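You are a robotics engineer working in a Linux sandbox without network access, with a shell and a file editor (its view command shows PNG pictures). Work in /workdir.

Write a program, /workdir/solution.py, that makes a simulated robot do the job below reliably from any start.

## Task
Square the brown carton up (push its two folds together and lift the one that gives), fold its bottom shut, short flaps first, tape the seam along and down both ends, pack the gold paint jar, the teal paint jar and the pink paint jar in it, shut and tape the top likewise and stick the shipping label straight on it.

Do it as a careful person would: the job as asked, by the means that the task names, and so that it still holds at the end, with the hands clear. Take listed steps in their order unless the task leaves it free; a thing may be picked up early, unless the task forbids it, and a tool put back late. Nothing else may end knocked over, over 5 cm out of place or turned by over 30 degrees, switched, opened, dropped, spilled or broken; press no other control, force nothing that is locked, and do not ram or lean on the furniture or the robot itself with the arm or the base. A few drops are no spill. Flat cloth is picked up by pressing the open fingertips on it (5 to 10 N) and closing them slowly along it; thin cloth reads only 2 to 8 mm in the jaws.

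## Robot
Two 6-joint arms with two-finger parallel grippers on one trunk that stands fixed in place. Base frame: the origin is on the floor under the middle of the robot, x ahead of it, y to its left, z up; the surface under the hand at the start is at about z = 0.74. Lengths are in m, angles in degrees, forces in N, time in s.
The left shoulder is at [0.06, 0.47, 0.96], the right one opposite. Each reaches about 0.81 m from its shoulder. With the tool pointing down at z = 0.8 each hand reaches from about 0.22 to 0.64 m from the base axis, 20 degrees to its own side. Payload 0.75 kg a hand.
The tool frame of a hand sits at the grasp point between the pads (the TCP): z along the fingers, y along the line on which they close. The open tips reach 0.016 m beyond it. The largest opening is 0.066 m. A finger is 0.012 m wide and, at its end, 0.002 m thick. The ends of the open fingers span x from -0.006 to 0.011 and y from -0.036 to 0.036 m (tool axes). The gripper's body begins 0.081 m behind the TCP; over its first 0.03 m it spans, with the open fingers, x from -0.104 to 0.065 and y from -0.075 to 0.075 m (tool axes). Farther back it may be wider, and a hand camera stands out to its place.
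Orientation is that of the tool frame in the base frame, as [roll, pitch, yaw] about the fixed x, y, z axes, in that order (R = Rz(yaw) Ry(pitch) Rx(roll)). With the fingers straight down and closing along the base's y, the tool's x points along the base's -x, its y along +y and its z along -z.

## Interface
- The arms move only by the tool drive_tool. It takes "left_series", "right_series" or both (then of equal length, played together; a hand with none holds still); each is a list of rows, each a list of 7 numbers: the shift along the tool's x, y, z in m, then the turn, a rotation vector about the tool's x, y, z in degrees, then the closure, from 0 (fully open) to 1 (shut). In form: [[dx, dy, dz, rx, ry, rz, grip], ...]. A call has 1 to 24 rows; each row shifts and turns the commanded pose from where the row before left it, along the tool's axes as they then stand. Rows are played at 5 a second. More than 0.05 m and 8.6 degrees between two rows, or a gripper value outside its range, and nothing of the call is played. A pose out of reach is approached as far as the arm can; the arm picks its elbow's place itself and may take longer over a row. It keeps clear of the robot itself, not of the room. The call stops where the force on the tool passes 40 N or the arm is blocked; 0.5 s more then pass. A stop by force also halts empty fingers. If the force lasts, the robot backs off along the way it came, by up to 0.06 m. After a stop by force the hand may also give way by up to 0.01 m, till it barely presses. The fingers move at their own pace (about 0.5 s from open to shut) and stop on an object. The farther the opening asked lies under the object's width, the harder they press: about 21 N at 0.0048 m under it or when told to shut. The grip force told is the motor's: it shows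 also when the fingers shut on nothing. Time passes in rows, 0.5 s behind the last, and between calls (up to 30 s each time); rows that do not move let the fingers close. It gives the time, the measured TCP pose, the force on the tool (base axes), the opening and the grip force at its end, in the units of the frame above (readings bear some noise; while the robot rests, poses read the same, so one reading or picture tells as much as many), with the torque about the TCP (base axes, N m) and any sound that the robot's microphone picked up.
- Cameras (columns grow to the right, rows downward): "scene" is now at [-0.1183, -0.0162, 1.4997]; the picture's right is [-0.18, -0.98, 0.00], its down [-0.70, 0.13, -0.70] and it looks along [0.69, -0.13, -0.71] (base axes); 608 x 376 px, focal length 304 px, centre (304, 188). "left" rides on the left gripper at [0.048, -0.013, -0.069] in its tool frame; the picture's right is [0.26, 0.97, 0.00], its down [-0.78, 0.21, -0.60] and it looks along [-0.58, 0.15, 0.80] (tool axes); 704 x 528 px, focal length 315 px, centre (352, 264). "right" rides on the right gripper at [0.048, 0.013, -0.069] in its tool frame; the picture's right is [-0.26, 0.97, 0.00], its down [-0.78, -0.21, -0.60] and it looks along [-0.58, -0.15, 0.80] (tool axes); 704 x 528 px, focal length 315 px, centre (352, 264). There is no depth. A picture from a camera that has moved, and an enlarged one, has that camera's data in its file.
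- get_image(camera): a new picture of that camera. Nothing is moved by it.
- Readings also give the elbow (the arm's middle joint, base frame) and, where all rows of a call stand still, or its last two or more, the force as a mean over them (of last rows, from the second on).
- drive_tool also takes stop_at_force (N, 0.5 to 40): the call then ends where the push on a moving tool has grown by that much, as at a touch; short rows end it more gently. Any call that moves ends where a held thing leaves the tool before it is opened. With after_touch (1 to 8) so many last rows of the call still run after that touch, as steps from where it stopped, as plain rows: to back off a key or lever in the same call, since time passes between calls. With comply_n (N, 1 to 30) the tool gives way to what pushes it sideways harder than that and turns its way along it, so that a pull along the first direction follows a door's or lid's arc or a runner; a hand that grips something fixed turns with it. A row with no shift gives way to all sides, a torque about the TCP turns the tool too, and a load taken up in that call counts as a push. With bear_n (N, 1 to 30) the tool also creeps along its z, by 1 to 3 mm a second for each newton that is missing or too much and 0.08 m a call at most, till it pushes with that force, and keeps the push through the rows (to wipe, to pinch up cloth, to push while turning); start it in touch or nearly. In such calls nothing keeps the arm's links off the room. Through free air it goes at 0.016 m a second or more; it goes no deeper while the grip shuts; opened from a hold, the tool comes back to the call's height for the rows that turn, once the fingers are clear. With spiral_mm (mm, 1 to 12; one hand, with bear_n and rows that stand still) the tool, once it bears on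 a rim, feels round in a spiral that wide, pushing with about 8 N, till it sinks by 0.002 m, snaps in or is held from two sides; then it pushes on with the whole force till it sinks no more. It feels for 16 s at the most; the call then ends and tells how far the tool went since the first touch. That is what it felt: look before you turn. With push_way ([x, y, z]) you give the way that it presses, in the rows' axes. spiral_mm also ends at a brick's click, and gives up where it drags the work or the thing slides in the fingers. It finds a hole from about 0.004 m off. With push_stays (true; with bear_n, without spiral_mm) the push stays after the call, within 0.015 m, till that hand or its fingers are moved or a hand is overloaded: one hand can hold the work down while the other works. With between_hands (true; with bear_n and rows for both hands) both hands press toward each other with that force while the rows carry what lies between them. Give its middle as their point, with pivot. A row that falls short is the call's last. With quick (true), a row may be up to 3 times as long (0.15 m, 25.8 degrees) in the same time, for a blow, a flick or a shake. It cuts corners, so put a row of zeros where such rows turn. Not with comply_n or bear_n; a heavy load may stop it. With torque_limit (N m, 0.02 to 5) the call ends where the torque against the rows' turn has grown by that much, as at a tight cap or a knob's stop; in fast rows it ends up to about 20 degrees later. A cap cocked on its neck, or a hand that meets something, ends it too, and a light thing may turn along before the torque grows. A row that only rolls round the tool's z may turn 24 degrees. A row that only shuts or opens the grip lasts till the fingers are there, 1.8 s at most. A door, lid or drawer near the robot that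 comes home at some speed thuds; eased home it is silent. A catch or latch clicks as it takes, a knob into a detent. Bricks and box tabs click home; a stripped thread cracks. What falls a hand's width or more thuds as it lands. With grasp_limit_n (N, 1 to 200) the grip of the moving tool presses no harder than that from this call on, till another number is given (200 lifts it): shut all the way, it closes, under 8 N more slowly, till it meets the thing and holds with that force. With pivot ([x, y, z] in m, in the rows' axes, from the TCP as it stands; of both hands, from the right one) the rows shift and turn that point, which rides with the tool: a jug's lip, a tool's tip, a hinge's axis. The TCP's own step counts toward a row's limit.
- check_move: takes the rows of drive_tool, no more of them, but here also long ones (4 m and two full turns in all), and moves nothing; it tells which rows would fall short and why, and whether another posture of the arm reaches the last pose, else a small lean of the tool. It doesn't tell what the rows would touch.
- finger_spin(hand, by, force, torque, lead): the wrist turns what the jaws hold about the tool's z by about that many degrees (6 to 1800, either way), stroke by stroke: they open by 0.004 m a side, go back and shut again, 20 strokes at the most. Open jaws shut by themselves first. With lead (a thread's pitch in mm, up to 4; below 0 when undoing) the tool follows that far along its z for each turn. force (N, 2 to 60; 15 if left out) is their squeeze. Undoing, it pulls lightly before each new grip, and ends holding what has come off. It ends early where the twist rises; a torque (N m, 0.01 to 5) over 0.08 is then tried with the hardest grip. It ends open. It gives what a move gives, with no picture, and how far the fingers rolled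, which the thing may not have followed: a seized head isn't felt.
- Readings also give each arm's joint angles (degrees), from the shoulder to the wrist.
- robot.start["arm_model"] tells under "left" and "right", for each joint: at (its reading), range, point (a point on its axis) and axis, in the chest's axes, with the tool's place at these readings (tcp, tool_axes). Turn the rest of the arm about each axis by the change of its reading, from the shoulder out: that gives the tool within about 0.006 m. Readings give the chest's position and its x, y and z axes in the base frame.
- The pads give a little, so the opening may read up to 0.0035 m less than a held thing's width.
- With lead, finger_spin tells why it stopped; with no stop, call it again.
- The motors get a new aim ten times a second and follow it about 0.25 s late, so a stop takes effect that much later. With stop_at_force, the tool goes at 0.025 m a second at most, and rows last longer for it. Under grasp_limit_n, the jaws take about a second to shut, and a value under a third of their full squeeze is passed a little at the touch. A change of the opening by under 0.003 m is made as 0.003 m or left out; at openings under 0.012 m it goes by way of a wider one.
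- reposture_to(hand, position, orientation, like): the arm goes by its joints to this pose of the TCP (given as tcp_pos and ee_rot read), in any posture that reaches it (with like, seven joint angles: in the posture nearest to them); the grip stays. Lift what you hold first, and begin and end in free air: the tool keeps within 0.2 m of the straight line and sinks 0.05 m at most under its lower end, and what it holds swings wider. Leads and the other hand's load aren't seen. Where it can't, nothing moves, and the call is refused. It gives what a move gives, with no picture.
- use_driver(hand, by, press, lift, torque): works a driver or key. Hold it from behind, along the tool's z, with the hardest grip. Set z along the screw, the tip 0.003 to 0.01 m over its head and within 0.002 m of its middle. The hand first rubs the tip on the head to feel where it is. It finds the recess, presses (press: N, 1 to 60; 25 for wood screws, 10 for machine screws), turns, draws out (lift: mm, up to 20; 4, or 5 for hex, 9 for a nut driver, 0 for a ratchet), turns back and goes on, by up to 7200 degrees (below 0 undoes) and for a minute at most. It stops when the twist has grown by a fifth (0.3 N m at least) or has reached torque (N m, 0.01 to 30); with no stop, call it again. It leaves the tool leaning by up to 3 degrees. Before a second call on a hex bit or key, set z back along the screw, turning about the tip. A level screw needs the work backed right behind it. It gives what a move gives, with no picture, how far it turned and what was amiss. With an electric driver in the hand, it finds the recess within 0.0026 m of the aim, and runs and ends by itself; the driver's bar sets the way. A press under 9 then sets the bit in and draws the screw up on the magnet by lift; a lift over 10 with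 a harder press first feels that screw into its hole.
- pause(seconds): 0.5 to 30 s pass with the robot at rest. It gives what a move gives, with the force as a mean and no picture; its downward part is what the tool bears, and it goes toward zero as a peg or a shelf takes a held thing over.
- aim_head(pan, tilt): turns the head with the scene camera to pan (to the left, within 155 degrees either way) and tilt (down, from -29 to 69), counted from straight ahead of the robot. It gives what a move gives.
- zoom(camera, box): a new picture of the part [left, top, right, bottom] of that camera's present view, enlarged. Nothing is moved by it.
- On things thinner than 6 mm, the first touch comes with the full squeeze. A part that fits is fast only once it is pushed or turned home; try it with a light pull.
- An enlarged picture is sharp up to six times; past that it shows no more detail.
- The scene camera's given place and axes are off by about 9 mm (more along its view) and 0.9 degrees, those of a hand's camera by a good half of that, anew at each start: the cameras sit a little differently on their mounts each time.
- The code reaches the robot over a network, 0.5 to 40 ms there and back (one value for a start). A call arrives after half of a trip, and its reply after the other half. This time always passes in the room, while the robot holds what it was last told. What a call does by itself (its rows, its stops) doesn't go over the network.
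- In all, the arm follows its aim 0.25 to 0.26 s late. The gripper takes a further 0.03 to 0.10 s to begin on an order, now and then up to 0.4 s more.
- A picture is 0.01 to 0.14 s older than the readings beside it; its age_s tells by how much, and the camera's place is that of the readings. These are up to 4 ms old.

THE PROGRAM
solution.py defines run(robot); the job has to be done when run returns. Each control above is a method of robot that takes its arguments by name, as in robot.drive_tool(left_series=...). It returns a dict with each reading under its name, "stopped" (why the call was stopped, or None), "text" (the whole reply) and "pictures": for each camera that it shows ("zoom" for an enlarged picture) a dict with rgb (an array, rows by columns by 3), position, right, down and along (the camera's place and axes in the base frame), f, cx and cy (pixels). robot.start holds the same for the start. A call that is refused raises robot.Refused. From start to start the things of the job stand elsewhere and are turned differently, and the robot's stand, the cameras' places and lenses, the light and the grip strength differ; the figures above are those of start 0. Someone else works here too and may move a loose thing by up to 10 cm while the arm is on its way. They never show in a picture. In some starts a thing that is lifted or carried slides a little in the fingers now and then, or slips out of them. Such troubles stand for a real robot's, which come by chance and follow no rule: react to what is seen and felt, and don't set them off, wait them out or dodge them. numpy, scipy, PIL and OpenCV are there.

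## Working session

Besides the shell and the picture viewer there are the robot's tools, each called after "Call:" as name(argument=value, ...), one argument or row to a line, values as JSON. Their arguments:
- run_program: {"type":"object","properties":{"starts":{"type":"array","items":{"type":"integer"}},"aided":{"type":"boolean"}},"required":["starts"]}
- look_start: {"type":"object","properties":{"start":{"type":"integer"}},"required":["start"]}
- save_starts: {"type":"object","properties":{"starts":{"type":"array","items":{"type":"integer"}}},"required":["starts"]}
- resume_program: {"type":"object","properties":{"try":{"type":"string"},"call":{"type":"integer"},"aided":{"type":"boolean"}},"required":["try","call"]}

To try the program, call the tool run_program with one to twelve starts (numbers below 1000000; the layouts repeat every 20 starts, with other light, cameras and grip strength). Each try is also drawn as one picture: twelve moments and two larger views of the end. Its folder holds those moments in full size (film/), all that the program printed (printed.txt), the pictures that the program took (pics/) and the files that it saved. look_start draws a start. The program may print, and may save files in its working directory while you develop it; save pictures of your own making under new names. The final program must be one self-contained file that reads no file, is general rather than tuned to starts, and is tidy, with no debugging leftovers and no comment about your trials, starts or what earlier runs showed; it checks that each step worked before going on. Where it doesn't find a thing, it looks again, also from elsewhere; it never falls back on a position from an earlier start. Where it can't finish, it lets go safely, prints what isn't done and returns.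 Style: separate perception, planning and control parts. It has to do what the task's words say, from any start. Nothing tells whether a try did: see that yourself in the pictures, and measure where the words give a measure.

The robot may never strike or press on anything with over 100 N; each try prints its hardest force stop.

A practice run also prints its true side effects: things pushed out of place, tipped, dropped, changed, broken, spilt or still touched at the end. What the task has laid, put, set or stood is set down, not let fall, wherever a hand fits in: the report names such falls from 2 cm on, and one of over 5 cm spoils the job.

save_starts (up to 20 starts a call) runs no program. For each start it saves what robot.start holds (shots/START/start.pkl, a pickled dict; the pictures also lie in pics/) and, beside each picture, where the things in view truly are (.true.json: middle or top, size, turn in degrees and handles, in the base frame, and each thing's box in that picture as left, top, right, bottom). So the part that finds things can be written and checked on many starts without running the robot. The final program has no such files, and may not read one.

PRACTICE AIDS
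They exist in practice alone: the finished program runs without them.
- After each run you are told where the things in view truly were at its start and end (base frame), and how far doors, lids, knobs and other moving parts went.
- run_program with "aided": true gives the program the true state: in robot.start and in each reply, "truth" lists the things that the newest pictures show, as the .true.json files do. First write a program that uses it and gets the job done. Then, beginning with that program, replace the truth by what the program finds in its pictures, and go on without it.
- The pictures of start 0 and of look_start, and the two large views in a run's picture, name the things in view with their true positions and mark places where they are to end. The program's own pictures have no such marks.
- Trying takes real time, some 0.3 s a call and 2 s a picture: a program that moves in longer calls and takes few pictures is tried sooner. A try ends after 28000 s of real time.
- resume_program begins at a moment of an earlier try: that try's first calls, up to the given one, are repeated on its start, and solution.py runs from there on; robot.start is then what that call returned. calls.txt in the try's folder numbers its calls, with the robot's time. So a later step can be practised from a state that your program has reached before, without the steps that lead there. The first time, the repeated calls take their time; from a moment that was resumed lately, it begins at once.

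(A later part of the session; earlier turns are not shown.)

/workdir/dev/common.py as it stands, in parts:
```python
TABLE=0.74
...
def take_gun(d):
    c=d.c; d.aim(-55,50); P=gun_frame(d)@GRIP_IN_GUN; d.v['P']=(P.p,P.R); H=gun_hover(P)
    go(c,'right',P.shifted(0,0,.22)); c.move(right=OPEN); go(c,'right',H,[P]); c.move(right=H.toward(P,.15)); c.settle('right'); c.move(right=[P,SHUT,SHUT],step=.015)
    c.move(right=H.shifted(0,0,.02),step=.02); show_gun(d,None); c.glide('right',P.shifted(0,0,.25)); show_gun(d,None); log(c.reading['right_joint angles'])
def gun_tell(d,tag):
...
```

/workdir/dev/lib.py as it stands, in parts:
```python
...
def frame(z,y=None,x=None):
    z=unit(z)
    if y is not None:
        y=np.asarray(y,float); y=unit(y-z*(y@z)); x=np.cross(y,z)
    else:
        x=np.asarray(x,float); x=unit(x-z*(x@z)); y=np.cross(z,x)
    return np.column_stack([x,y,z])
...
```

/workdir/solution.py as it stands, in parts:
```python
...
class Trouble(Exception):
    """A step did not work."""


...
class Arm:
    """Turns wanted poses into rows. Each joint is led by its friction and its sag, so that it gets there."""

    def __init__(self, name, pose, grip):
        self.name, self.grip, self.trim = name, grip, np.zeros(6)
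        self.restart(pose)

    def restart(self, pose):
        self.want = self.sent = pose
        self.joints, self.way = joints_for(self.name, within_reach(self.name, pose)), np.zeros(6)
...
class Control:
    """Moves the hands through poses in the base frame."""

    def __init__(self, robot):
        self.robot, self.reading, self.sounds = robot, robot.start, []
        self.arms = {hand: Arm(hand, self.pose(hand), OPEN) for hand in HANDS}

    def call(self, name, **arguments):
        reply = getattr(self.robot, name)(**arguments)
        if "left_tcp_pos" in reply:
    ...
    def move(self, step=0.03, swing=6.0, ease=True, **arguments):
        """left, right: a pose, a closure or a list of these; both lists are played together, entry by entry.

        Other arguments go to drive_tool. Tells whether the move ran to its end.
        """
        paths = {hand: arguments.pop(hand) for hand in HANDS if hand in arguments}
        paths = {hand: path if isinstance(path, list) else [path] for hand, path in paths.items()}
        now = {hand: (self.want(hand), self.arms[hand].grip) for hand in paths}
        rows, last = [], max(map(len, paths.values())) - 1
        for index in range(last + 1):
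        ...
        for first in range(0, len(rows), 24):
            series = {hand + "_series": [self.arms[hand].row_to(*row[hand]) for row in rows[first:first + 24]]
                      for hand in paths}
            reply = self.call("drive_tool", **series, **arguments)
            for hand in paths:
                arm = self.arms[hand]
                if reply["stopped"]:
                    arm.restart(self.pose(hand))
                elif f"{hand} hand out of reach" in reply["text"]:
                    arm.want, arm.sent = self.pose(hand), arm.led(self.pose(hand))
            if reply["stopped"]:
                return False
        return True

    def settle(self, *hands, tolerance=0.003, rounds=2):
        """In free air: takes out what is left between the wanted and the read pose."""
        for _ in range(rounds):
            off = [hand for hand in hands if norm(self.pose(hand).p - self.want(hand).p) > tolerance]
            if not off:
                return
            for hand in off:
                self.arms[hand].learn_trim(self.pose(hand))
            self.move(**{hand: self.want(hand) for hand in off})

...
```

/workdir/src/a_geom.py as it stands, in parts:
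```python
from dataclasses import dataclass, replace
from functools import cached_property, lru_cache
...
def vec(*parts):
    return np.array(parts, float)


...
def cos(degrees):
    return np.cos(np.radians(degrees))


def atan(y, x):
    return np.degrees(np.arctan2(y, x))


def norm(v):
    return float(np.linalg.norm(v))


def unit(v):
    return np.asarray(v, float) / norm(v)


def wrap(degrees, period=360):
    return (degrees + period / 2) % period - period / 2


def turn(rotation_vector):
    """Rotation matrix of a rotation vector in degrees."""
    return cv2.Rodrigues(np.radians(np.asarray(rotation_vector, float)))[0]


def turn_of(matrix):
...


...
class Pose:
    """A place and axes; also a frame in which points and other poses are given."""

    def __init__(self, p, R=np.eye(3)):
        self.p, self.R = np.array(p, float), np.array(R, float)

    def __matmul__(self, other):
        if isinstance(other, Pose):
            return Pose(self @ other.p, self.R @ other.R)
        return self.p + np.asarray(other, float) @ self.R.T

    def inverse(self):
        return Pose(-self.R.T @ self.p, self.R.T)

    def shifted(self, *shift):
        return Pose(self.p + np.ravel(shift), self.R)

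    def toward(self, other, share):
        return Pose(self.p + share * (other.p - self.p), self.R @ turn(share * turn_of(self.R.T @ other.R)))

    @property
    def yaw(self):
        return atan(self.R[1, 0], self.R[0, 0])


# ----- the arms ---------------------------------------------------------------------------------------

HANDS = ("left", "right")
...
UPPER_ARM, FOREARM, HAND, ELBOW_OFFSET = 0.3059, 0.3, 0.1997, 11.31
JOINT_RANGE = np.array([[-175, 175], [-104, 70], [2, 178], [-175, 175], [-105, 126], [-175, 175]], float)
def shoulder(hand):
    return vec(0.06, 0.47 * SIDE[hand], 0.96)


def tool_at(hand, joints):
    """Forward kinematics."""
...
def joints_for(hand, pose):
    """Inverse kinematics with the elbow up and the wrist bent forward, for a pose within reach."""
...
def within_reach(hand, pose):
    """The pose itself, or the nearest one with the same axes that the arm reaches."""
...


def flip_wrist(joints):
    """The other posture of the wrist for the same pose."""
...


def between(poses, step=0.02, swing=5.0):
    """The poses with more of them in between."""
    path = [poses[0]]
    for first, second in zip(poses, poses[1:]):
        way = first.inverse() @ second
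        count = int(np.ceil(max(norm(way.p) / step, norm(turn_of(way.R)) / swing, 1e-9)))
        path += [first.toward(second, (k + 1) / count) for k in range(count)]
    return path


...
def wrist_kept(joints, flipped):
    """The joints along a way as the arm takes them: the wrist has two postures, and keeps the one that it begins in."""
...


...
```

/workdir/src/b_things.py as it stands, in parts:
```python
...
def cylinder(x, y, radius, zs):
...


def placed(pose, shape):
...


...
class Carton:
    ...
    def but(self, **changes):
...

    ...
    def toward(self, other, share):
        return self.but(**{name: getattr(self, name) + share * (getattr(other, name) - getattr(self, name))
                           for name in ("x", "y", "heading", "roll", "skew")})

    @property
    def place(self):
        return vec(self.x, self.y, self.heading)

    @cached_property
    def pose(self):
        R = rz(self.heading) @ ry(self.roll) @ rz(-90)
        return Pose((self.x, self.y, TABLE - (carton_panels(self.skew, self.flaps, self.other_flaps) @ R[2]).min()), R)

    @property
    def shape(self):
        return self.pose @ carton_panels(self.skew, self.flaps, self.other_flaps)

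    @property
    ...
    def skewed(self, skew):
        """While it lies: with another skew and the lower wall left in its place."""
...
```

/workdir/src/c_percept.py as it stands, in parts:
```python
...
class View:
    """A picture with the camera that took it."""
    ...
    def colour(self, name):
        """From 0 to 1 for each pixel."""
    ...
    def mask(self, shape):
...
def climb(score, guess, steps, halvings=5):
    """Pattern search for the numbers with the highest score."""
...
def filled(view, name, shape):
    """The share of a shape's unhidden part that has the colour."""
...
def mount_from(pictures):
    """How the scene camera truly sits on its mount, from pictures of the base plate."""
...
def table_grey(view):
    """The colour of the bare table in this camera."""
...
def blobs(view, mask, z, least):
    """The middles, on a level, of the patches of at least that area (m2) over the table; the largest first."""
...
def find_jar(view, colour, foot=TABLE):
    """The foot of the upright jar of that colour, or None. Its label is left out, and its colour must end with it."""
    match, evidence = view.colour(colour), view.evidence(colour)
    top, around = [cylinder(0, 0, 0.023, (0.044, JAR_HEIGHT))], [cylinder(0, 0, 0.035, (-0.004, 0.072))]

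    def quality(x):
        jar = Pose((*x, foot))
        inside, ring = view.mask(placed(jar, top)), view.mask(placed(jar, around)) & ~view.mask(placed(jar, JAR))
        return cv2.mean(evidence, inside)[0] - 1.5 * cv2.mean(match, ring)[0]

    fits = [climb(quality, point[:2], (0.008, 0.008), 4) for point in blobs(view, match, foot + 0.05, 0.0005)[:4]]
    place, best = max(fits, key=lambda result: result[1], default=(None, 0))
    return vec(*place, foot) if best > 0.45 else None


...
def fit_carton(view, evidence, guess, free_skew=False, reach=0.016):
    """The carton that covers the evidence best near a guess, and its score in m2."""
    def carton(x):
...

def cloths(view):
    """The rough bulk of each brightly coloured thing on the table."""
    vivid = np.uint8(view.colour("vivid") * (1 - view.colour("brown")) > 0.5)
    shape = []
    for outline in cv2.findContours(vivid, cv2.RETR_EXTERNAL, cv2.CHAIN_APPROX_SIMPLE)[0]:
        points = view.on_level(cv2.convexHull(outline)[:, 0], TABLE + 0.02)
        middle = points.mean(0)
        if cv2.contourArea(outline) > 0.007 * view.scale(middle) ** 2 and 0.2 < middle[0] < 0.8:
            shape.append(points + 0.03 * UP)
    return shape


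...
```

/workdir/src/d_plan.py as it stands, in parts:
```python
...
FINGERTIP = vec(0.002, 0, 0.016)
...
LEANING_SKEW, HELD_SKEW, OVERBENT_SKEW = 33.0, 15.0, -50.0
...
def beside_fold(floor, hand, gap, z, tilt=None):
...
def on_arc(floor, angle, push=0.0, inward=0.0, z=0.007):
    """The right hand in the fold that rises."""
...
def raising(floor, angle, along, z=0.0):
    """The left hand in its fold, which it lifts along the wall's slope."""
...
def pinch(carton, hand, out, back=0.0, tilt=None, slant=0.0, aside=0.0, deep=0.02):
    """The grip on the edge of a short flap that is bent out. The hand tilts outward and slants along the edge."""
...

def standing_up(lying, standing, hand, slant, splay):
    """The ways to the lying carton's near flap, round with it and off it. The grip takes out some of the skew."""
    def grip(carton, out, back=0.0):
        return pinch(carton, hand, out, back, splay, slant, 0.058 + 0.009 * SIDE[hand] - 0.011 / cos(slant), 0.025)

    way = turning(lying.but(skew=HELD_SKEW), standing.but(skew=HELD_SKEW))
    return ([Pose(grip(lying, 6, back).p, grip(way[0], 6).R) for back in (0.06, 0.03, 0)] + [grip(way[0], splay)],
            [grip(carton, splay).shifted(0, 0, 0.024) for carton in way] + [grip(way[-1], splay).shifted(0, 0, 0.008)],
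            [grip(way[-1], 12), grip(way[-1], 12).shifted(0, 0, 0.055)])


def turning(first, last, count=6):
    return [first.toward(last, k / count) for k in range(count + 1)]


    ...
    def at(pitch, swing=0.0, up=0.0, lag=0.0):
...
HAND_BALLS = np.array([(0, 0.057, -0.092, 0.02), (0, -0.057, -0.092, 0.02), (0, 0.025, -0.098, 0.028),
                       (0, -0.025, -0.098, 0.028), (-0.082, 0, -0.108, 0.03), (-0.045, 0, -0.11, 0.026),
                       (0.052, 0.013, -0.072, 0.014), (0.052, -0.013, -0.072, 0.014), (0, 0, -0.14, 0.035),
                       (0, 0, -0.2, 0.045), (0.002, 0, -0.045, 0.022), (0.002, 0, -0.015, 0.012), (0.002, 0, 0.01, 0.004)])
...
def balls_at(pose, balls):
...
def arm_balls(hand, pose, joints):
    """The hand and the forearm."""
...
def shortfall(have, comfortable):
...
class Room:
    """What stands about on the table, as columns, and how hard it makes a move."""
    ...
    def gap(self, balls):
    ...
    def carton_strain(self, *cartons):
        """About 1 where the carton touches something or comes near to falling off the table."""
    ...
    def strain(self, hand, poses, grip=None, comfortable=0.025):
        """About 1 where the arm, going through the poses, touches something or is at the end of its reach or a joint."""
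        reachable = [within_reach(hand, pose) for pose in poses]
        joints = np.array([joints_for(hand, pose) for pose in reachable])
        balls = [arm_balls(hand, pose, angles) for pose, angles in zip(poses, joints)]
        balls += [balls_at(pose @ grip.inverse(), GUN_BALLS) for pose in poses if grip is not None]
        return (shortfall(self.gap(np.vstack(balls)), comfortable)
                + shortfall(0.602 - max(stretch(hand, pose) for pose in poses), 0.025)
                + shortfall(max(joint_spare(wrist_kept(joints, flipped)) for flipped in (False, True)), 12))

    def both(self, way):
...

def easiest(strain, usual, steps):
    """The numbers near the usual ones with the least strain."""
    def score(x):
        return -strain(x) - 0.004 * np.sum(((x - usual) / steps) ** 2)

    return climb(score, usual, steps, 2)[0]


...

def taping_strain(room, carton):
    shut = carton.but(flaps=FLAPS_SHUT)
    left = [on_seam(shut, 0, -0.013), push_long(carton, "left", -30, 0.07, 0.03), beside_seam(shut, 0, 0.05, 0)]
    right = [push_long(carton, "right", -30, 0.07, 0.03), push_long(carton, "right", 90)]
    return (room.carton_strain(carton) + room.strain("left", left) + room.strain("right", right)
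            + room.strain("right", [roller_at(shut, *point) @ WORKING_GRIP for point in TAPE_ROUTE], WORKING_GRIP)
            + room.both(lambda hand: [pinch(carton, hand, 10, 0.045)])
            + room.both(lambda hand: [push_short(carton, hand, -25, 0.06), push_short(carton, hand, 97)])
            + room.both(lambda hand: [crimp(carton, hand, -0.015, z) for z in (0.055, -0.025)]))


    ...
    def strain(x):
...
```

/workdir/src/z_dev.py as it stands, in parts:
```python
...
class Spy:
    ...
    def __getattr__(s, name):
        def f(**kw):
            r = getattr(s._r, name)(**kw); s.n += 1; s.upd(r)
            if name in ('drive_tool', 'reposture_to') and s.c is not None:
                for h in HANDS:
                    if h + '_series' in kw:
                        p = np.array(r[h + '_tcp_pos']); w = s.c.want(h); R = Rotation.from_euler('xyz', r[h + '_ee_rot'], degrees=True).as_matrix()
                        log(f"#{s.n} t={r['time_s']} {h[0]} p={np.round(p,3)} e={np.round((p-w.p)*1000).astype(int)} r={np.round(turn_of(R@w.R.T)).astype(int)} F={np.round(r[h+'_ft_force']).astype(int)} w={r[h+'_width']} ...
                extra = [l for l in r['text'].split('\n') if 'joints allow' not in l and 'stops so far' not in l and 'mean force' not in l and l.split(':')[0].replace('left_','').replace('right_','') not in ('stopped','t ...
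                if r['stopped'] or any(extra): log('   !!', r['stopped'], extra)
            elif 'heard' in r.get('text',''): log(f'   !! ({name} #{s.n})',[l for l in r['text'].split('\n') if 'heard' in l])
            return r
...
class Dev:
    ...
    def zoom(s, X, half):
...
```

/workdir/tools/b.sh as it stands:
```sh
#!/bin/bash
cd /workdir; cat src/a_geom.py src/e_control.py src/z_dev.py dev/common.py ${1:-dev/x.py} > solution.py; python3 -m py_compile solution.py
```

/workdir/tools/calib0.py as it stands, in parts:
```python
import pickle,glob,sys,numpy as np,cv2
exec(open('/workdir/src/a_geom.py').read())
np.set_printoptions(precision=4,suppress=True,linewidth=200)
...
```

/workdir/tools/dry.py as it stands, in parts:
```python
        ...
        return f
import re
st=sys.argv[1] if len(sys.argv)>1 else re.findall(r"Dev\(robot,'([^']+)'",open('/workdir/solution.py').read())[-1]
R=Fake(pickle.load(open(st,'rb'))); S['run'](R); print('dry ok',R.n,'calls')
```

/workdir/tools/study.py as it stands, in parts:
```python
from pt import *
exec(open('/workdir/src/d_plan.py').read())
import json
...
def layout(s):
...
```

```bash
cd /workdir; python3 - <<'E'
s=open('src/a_geom.py').read()
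a=s.index('def between(')
s=s[:a]+'''def joints_near(hand, pose, like):
    joints = joints_for(hand, within_reach(hand, pose))
    return min((joints, flip_wrist(joints)), key=lambda option: norm(option - like))


def between(poses, step=0.02, swing=5.0):
    """The poses with more of them in between."""
    path = [poses[0]]
    for first, second in zip(poses, poses[1:]):
        way = first.inverse() @ second
        count = int(np.ceil(max(norm(way.p) / step, norm(turn_of(way.R)) / swing, 1e-9)))
        path += [first.toward(second, (k + 1) / count) for k in range(count)]
    return path


def wrist_travel(hand, first, second):
    """Degrees that the forearm would twist between two poses at its fastest pace; it whirls near a straight wrist."""
    twists = [joints_for(hand, within_reach(hand, first.toward(second, k / 4)))[3] for k in range(5)]
    return 4 * np.abs(wrap(np.diff(twists), 180)).max()


def postures(hand, poses):
    """The joints along the poses, for each of the wrist's two postures; the arm keeps the one that it begins in."""
    joints = np.array([joints_for(hand, within_reach(hand, pose)) for pose in poses])
    return [np.unwrap(each, period=360, axis=0) for each in (joints, flip_wrist(joints))]


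def joint_spare(joints):
    """Degrees to the nearest joint limit."""
    return float(np.minimum(joints - JOINT_RANGE[:, 0], JOINT_RANGE[:, 1] - joints).min())
'''
open('src/a_geom.py','w').write(s)

s=open('src/d_plan.py').read()
a=s.index('def standing_up('); b=s.index('def turning(')
s=s[:a]+'''def standing_up(lying, standing, slant):
    """The left hand's ways to the lying carton's near flap, round with it and off it. Its grip takes out some skew."""
    def grip(carton, back=0.0):
        return pinch(carton, "left", 6, back, slant=slant, aside=0.058 - 0.011 / cos(slant), deep=0.025)

    way = [grip(carton) for carton in turning(lying.but(skew=HELD_SKEW), standing.but(skew=HELD_SKEW))]
    return ([Pose(grip(lying, back).p, way[0].R) for back in (0.06, 0.03, 0)],
            [pose.shifted(0, 0, 0.008) for pose in way] + [way[-1]], [way[-1].shifted(0, 0, 0.055)])


'''+s[b:]
s=s.replace('''        reachable = [within_reach(hand, pose) for pose in poses]
        joints = np.array([joints_for(hand, pose) for pose in reachable])
        balls = [arm_balls(hand, pose, angles) for pose, angles in zip(poses, joints)]''','''        options = postures(hand, poses)
        balls = [arm_balls(hand, pose, joints) for pose, joints in zip(poses, options[0])]''')
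s=s.replace("max(joint_spare(wrist_kept(joints, flipped)) for flipped in (False, True))","max(map(joint_spare, options))")
a=s.index('def easiest('); b=s.index('def taping_strain(')
s=s[:a]+'''def easiest(strain, usual, steps, *others):
    """The numbers near the usual ones with the least strain; the search also sets out from the others."""
    def score(x):
        return -strain(x) - 0.004 * np.sum(((x - usual) / steps) ** 2)

    return max((climb(score, start, steps, 2) for start in (usual, *others)), key=lambda result: result[1])[0]


# ----- the ways to and from the work ------------------------------------------------------------------

CLEAR_HEIGHT = 1.03
PARKED = vec(-45, -20, 85)


def raised(hand, joints):
    """The joints that hold the hand as these do, but above everything on the table."""
    pose = tool_at(hand, joints)
    balls = balls_at(pose, HAND_BALLS)
    pose = pose.shifted(0, 0, max(0.0, CLEAR_HEIGHT - (balls[:, 2] - balls[:, 3]).min()))
    wrist = pose @ (0, 0, -HAND) - shoulder(hand)
    excess = norm(wrist[:2]) - np.sqrt(0.575 ** 2 - wrist[2] ** 2)
    pose = pose.shifted(-unit(wrist * (1, 1, 0)) * max(0.0, excess))
    return np.clip(joints_near(hand, pose, joints), JOINT_RANGE[:, 0] + 3, JOINT_RANGE[:, 1] - 3)


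def way_out(hand, joints):
    """Up, and out to the side, where the arm hides nothing."""
    up = raised(hand, joints)
    return [up, np.r_[PARKED, up[3:]]]


def posture_for(hand, path):
    """Joints for the first pose from which the path can be played, with the forearm twisted little if that will do."""
    return max(postures(hand, between(path)), key=lambda joints: min(joint_spare(joints), 20) - abs(joints[0, 3]) / 30)[0]


def way_in(hand, path):
    """From the side to the first pose of a path."""
    joints = posture_for(hand, path)
    return way_out(hand, joints)[::-1] + [joints]


# ----- the places at which the work is done -----------------------------------------------------------

def plan_parking(room, bare, foot):
    """The nearest spot out of the work's way for a jar; bare tells how much of a spot's ground is bare table."""
    spots = [vec(x, y, TABLE) for x in np.arange(room.table_edge + 0.06, 0.5, 0.02) for y in np.arange(0.3, 0.8, 0.02)]
    free = [spot for spot in spots if room.gap(np.array([(*spot[:2], TABLE + 0.03, 0)])) > 0.075 and bare(spot) > 0.9]
    return min(free, key=lambda spot: norm(spot - foot) + abs(spot[0] - 0.36), default=None)


def opening_strain(room, flat, along):
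    floor, leaning = flat.floor @ Pose((along, 0, 0)), flat.skewed(LEANING_SKEW)
    ways = {"left": [beside_fold(floor, "left", 0.018, 0), raising(floor, 80, 0.035), raising(floor, 115, 0.06)],
            "right": [beside_fold(floor, "right", 0.018, 0), on_arc(floor, 60), on_arc(floor, 115)]}
    return (room.carton_strain(flat, flat.skewed(-26.0)) + room.both(ways.get) + shortfall(0.045 - abs(along), 0.035)
            + room.strain("left", standing_up(leaning, leaning, 48)[0]))


def plan_opening(room, flat):
    """Where the flat carton is opened, which is where it lies if that will do, and how far along the folds."""
    along = easiest(lambda x: opening_strain(room, flat, x[0]), vec(0), vec(0.01))[0]
    if opening_strain(room, flat, along) < 0.15:
        return flat, along
    best = easiest(lambda x: opening_strain(room, flat.at(x), x[3]), vec(*flat.place, 0), vec(0.02, 0.04, 8, 0.01),
                   vec(max(0.35, room.table_edge + 0.12), max(flat.y, -0.17), 0, 0))
    return flat.at(best), best[3]


def sliding_strain(room, flat, goal, tilts, along):
    floors = [carton.floor @ Pose((along, 0, 0)) for carton in (flat, goal)]
    return shortfall(0.1 - abs(along), 0.04) + sum(
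        room.strain(hand, [beside_fold(floor, hand, 0.016, 0, tilt) for floor in floors]) for hand, tilt in zip(HANDS, tilts))


def plan_sliding(room, flat, goal):
    """The two hands' tilts, and their place along the folds."""
    *tilts, along = easiest(lambda x: sliding_strain(room, flat, goal, x[:2], x[2]), vec(22, 22, 0), vec(5, 5, 0.02))
    return dict(zip(HANDS, tilts)), along


def standing_strain(room, lying, standing, slant):
    overbent = standing.but(skew=OVERBENT_SKEW)
    return (room.carton_strain(*turning(lying, standing, 3), overbent)
            + room.strain("left", sum(standing_up(lying, standing, slant), []))
            + room.both(lambda hand: [pinch(standing, hand, 2, 0.045, 12), pinch(overbent, hand, 12)]))


def plan_standing(room, lying):
    """Where the lying carton is stood up, and the hand's slant for it."""
    standing = lying.but(roll=STANDING)
    best = easiest(lambda x: standing_strain(room, lying, standing.at(x), x[3]), vec(0.36, -0.02, 25, 45), vec(0.015, 0.03, 6, 3))
    return standing.at(best), best[3]


'''+s[b:]
open('src/d_plan.py','w').write(s)
E
cat > tools/g2.py <<'E'
from study import *
r=lambda x:round(float(x),2)
for s in map(int,sys.argv[1:]):
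    L=layout(s); room=Room(L['fixed']+placed(L['gun'],GUN),L['edge']); flat=L['flat']; t0=time.time()
    goal,along=plan_opening(room,flat); tilts,al=plan_sliding(room,flat,goal); ly=goal.skewed(33.); st,sl=plan_standing(room,ly)
    print(s,L['dx'],L['dy'],flat.place,'->','same' if goal is flat else goal.place,r(along),r(opening_strain(room,goal,along)),'slide',*map(r,tilts.values()),r(al),r(sliding_strain(room,flat,goal,tilts.values(),al)),'stand',st.place,sl,r(standing_strain(room,ly,st,sl)),round(time.time()-t0))
E
cd tools; (python3 g2.py 0 1 2 3 4 5 6 7 8 9 > /tmp/o1 &  python3 g2.py 10 11 12 13 14 15 16 17 18 19 > /tmp/o2; wait); cat /tmp/o1 /tmp/o2
```

```text
0 0.0 0.0 [ 0.306 -0.272  3.   ] -> [ 0.341 -0.212 -3.   ] 0.0 0.64 slide 22.0 22.0 0.0 0.0 stand [ 0.349 -0.013 28.   ] 53.25 0.47 3
1 0.05 0.05 [ 0.398 -0.297 -9.   ] -> [ 0.398 -0.227 -9.   ] 0.0 0.0 slide 33.25 18.25 -0.06 0.01 stand [ 0.352  0.025 23.5  ] 44.25 0.0 3
2 0.0 0.05 [ 0.378 -0.25   0.   ] -> [ 0.343 -0.19   0.   ] 0.0 0.64 slide 22.0 20.75 -0.02 0.0 stand [ 0.356 -0.013 29.5  ] 57.75 0.25 2
3 0.0 0.2 [  0.353  -0.103 -24.   ] -> [ 0.39  -0.043 -4.   ] -0.02 0.21 slide 12.0 19.5 0.01 0.0 stand [ 0.356 -0.02  28.   ] 52.5 0.03 3
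4 0.0 0.1 [ 0.345 -0.214 13.   ] -> [ 0.335 -0.15   2.   ] -0.01 0.78 slide 22.0 18.25 -0.01 0.0 stand [ 0.36 -0.02 31.  ] 59.25 0.2 2
5 0.05 0.05 [ 0.429 -0.238 -4.   ] -> [ 0.409 -0.178 -8.   ] -0.0 0.0 slide 22.0 18.25 -0.04 0.0 stand [ 0.356 -0.005 26.5  ] 44.25 0.0 3
6 0.05 0.05 [ 0.391 -0.262 18.   ] -> [ 0.366 -0.182  2.   ] 0.0 0.64 slide 22.0 0.75 0.02 0.01 stand [ 0.356 -0.013 29.5  ] 56.25 0.31 2
7 0.0 0.0 [  0.369  -0.238 -10.   ] -> [ 0.369 -0.218 -6.   ] 0.0 0.56 slide 22.0 22.0 -0.01 0.0 stand [ 0.319 -0.005 22.   ] 52.5 0.42 2
8 0.05 0.2 [ 0.413 -0.134 -9.   ] -> [ 0.4   -0.094 -6.   ] -0.01 0.0 slide 22.0 20.75 0.0 0.0 stand [ 0.356 -0.02  25.   ] 45.0 0.0 2
9 0.0 0.1 [  0.381  -0.182 -13.   ] -> [  0.371  -0.222 -13.   ] -0.02 0.15 slide 19.5 22.0 -0.01 0.0 stand [ 0.352  0.017 25.   ] 47.25 0.01 2
10 0.1 0.2 [ 0.405 -0.053  2.   ] -> same 0.0 0.06 slide 22.0 22.0 0.0 0.0 stand [ 0.379 -0.035 31.   ] 51.75 0.03 1
11 0.1 0.15 [ 0.478 -0.15   0.   ] -> [ 0.403 -0.13  -2.   ] 0.0 0.0 slide 22.0 22.0 -0.05 0.0 stand [ 0.379 -0.02  28.   ] 45.0 0.01 2
12 0.0 0.15 [ 0.331 -0.091 21.   ] -> [ 0.335 -0.091  0.   ] 0.0 0.64 slide 22.0 17.0 0.03 0.0 stand [ 0.356 -0.02  31.   ] 61.5 0.14 3
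13 0.1 0.1 [ 0.478 -0.2    0.   ] -> [ 0.458 -0.18   0.   ] -0.01 0.0 slide 24.5 22.0 -0.01 0.0 stand [ 0.379  0.01  20.5  ] 36.0 0.01 2
14 0.0 0.1 [ 0.378 -0.2    0.   ] -> [ 0.328 -0.15   0.   ] 0.0 0.66 slide 22.0 19.5 -0.03 0.0 stand [ 0.326 -0.005 25.   ] 57.75 0.25 2
15 0.05 0.0 [ 0.371 -0.333 -4.   ] -> [ 0.39 -0.23 -8.  ] -0.01 0.0 slide 34.5 22.0 -0.06 0.01 stand [ 0.33   0.002 23.5  ] 43.5 0.04 2
16 0.05 0.05 [ 0.428 -0.229  4.   ] -> [ 0.325 -0.17   0.   ] 0.0 0.81 slide 50.75 18.25 -0.05 0.02 stand [ 0.326 -0.035 26.5  ] 57.0 0.49 2
17 0 0 [  0.409  -0.198 -11.   ] -> [  0.375  -0.17  -14.   ] -0.01 0.0 slide 23.25 20.75 -0.01 0.0 stand [ 0.36  -0.013 28.   ] 45.0 0.0 3
18 0.1 0.15 [  0.422  -0.185 -10.   ] -> same -0.02 0.15 slide 22.0 22.0 -0.01 0.0 stand [ 0.375  0.01  22.   ] 39.0 0.05 1
19 0 0 [ 0.408 -0.33  -2.   ] -> [ 0.395 -0.23  -8.   ] 0.0 0.0 slide 40.75 18.25 -0.06 0.03 stand [ 0.315 -0.013 17.5  ] 41.25 0.05 3
```

```bash
cd /workdir; python3 - <<'E'
s=open('src/d_plan.py').read()
s=s.replace('''            + room.strain("left", standing_up(leaning, leaning, 48)[0]))''','''            + min(room.strain("left", standing_up(leaning, leaning, slant)[0]) for slant in (45, 57)))''')
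open('src/d_plan.py','w').write(s)
s=open('src/b_things.py').read()
s=s.replace('''    @cached_property
    def pose(self):''','''    @property
    def p(self):
        return self.pose.p

    @cached_property
    def pose(self):''')
open('src/b_things.py','w').write(s)
s=open('src/c_percept.py').read()
s=s.replace("return vec(*place, foot) if best > 0.45 else None","return Pose((*place, foot)) if best > 0.45 else None")
s=s.replace('''def cloths(view):''','''def find_carton(view, guess, free_skew=False):
    """The carton, in about the state of the guess, near the guess or at any patch of card; or None."""
    evidence = view.evidence("brown")
    elsewhere = (guess.but(x=x, y=y) for x, y, _ in blobs(view, view.colour("card"), guess.p[2], 0.015)[:3])
    for start in (guess, *elsewhere):
        carton, _ = fit_carton(view, evidence, start, free_skew)
        around = view.mask(carton.p + 1.2 * (carton.shape - carton.p)) - view.mask(carton.shape)
        if filled(view, "brown", carton.shape) > 0.85 and cv2.mean(view.colour("card"), around)[0] < 0.35:
            return carton
    return None


def bare_table(view, spot):
    return filled(view, "grey", [cylinder(spot[0], spot[1], 0.05, (TABLE,))])


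def cloths(view):''')
s+='''

class Eyes:
    """Takes the pictures."""

    HEAD, NECK = vec(-0.207, 0, 1.49), 0.083
    SECTORS = ((0, 52), (-30, 52), (30, 52))

    def __init__(self, robot):
        self.robot, self.mount, self.grey, self.last = robot, Pose((0, 0, 0)), 128.0, None

    def picture(self, camera):
        return self.robot.get_image(camera=camera)["pictures"][camera]

    def wide(self, pan, tilt):
        self.robot.aim_head(pan=pan, tilt=tilt)
        self.last = View(self.picture("scene"), self.mount, self.grey)
        return self.last

    def calibrate(self):
        self.mount = mount_from([self.wide(pan, 66).picture for pan in (-130, -70, 70, 130)])
        self.grey = table_grey(self.wide(*self.SECTORS[0]))
        return View(self.last.picture, self.mount, self.grey)

    def close_up(self, point, radius):
        """An enlarged view of what lies within the radius of the point."""
        way = point - self.HEAD
        out = norm(way[:2]) - self.NECK
        self.robot.aim_head(pan=float(atan(way[1], way[0])), tilt=float(min(69, atan(-way[2], out))))
        middle = self.last.size / 2
        half = middle * min(1, radius * self.last.focal / np.hypot(out, way[2]) / middle[1])
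        box = [int(round(edge)) for edge in (*(middle - half), *(middle + half))]
        return View(self.robot.zoom(camera="scene", box=box)["pictures"]["zoom"], self.mount, self.grey)

    def from_hand(self, hand):
        picture = self.picture(hand)
        return View(picture, grey=table_grey(View(picture)))

    def find(self, finder, radius, near=None):
        """What the finder makes of a close look: near a point first, then wherever a wide look shows the thing."""
        found = None if near is None else finder(self.close_up(near, radius))
        if found is not None and norm((found.p - near)[:2]) < radius / 3:
            return found
        for sector in self.SECTORS:
            found = found or finder(self.wide(*sector))
            if found is not None and (found := finder(self.close_up(found.p, radius))) is not None:
                return found
        return None
'''
open('src/c_percept.py','w').write(s)
E
cat > src/e_control.py <<'E'
# =====================================================================================================
# Control
# =====================================================================================================

OPEN, SHUT = 0.0, 1.0
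FULL_OPENING = 0.066
EASING = (0.015, 0.006, 0.002)


class Trouble(Exception):
    """A step did not work."""


def closure(opening):
    return 1 - opening / FULL_OPENING


def both(way):
    return {hand: way(hand) for hand in HANDS}


class Arm:
    """Turns wanted poses into rows. Each joint is led by its friction and its sag, so that it gets there."""

    def __init__(self, hand, pose, joints):
        self.hand, self.grip, self.trim = hand, OPEN, np.zeros(6)
        self.restart(pose, joints)

    def restart(self, pose, joints):
        self.want = self.sent = pose
        self.joints, self.way = joints_near(self.hand, pose, joints), np.zeros(6)

    def led(self):
        """What to ask for so that the tool comes to rest at the wanted pose."""
        out = norm((self.want @ (0, 0, -0.1) - shoulder(self.hand))[:2])
        friction = vec(0.14, 0.12 + 2.1 * out, 0.46, 0.18, 0.25, 0.2)
        sag = vec(0, 3.35 * out - 0.27, 0.42, 0, 0, 0)
        return tool_at(self.hand, self.joints + self.way * friction - sag - self.trim)

    def row_to(self, pose, grip):
        joints = joints_near(self.hand, pose, self.joints)
        self.way = np.clip(self.way + wrap(joints - self.joints) / 0.15, -1, 1)
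        self.want, self.joints, self.grip = pose, joints, grip
        step = self.sent.inverse() @ self.led()
        shift, rotation = step.p, turn_of(step.R)
        share = min(1, 0.049 / max(norm(shift), 1e-9), 8.5 / max(norm(rotation), 1e-9))
        self.sent = self.sent @ Pose(share * shift, turn(share * rotation))
        return [float(x) for x in (*(share * shift), *(share * rotation), grip)]

    def learn_trim(self, measured):
        joints = joints_near(self.hand, measured, self.joints)
        self.trim = np.clip(self.trim + 0.8 * wrap(joints - self.joints), -2.5, 2.5)
        self.joints = joints


class Arms:
    """Moves the hands through poses in the base frame."""

    def __init__(self, robot):
        self.robot, self.reading, self.sounds = robot, robot.start, []
        self.arms = both(lambda hand: Arm(hand, self.pose(hand), self.joints(hand)))

    def call(self, name, **arguments):
        self.reading = getattr(self.robot, name)(**arguments)
        for line in self.reading["text"].splitlines():
            if line.startswith("heard:"):
                self.sounds += line[6:].replace(",", " ").split()

    def pose(self, hand):
        R = Rotation.from_euler("xyz", self.reading[hand + "_ee_rot"], degrees=True).as_matrix()
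        return Pose(self.reading[hand + "_tcp_pos"], R)

    def joints(self, hand):
        return np.delete(self.reading[hand + "_joint angles"], 2)

    def tip(self, hand):
        return self.pose(hand) @ FINGERTIP

    def want(self, hand):
        return self.arms[hand].want

    def lag(self, hand):
        """What the hand is short of the wanted place; it grows with the push on what the hand touches."""
        return self.want(hand).p - self.pose(hand).p

    def opening(self, hand):
        return self.reading[hand + "_width"]

    def play(self, rows, **arguments):
        """Plays rows of a pose and a closure for each hand that moves."""
        while rows:
            series = {hand + "_series": [self.arms[hand].row_to(*row[hand]) for row in rows[:24]] for hand in rows[0]}
            self.call("drive_tool", **series, **arguments)
            stopped = self.reading["stopped"]
            for hand in rows[0]:
                arm = self.arms[hand]
                if stopped:
                    arm.restart(self.pose(hand), self.joints(hand))
                elif f"{hand} hand out of reach" in self.reading["text"]:
                    arm.restart(self.pose(hand), self.joints(hand))
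                    arm.sent = arm.led()
                arm.joints = joints_near(hand, arm.want, self.joints(hand))
            if stopped and "left the tool" not in stopped:
                raise Trouble("a hand met something")
            row = re.search(r"row (\d+)", stopped or "")
            rows = rows[min(int(row[1]), max(len(rows) - 1, 1)) if row else 24:]

    def move(self, step=0.03, swing=6.0, **arguments):
        """left, right: a pose, a closure or a list of these; both lists are played together, entry by entry."""
        paths = {hand: arguments.pop(hand) for hand in HANDS if hand in arguments}
        paths = {hand: path if isinstance(path, list) else [path] for hand, path in paths.items()}
        now = {hand: (self.want(hand), self.arms[hand].grip) for hand in paths}
        rows, last = [], max(map(len, paths.values())) - 1
        for index in range(last + 1):
            goal, count, size = {}, 1, 0
            for hand, path in paths.items():
                entry, (pose, grip) = path[min(index, len(path) - 1)], now[hand]
                goal[hand] = (entry, grip) if isinstance(entry, Pose) else (pose, entry)
                way = pose.inverse() @ goal[hand][0]
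                shift, angle = norm(way.p), norm(turn_of(way.R))
                needed = max(shift / step, angle / swing, wrist_travel(hand, pose, goal[hand][0]) / 9)
                count, size = max(count, int(np.ceil(needed - 1e-6))), max(size, shift + 0.003 * angle)
            shares = [(k + 1) / count for k in range(count)]
            if index == last:
                shares[-1:] = [1 - left / size for left in EASING if left < 0.7 * size / count] + [1]
            rows += [{hand: (now[hand][0].toward(pose, share), grip) for hand, (pose, grip) in goal.items()}
                     for share in shares]
            now = goal
        self.play(rows, **arguments)

    def glide(self, pace=1.0, **ways):
        """left, right: lists of joints, between which each joint turns evenly."""
        rows, now = [], {hand: self.arms[hand].joints for hand in ways}
        for leg in zip(*ways.values()):
            goal = dict(zip(ways, leg))
            count = max(rows_between(hand, now[hand], goal[hand], pace) for hand in ways)
            shares = [(k + 1) / count for k in range(count)]
            rows += [{hand: (tool_at(hand, now[hand] + share * (goal[hand] - now[hand])), self.arms[hand].grip)
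                      for hand in ways} for share in shares]
            now = goal
        self.play(rows)

    def park(self, *hands):
        """Takes the hands up and out to the sides, and there brings the robot's own aim into step with ours."""
        hands = hands or HANDS
        for hand in hands:
            self.arms[hand].trim = np.zeros(6)
        self.glide(**{hand: way_out(hand, self.arms[hand].joints) for hand in hands})
        for hand in hands:
            pose, joints = self.want(hand), self.arms[hand].joints
            self.call("reposture_to", hand=hand, position=pose.p.tolist(), like=np.insert(joints, 2, 0).tolist(),
                      orientation=Rotation.from_matrix(pose.R).as_euler("xyz", degrees=True).tolist())
            self.arms[hand].restart(pose, joints)

    def approach(self, grip, **paths):
        """From the sides to the first pose of each path, in a posture from which the rest can be played."""
        for hand in paths:
            self.arms[hand].grip = grip
        self.glide(**{hand: way_in(hand, path) for hand, path in paths.items()})

    def settle(self, *hands):
        """In free air: takes out what is left between the wanted and the read pose."""
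        for _ in range(2):
            off = [hand for hand in hands if norm(self.lag(hand)) > 0.003]
            for hand in off:
                self.arms[hand].learn_trim(self.pose(hand))
            if off:
                self.move(**{hand: self.want(hand) for hand in off})

    def feel(self, reach, lag=0.0032, together=False, **ways):
        """Moves each hand on along its way till it is held back; if together, all go on till all are."""
        for _ in range(int(reach / 0.004) + 1):
            free = [hand for hand, way in ways.items() if self.lag(hand) @ way < lag]
            if not free:
                return
            self.move(**{hand: self.want(hand).shifted(0.004 * ways[hand]) for hand in (ways if together else free)})
        raise Trouble("a hand felt nothing where it should")
E
python3 - <<'E'
s=open('/workdir/src/d_plan.py').read()
s=s.replace('''def posture_for(hand, path):''','''def rows_between(hand, first, last, pace):
    """How many rows it takes to turn the joints evenly from the first to the last."""
    poses = [tool_at(hand, first + k / 8 * (last - first)) for k in range(9)]
    steps = [before.inverse() @ after for before, after in zip(poses, poses[1:])]
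    return int(max(np.abs(last - first).max() / 9, *(8 * max(norm(s.p) / 0.042, norm(turn_of(s.R)) / 7.5) for s in steps)) / pace) + 1


def posture_for(hand, path):''')
open('/workdir/src/d_plan.py','w').write(s)
s=open('/workdir/src/a_geom.py').read()
s=s.replace("from dataclasses import","import re\nfrom dataclasses import")
open('/workdir/src/a_geom.py','w').write(s)
E
df -h /workdir | tail -1; du -sh runs
```

```text
/dev/vda        252G  2.1G   80G   3% /
629M	runs
```

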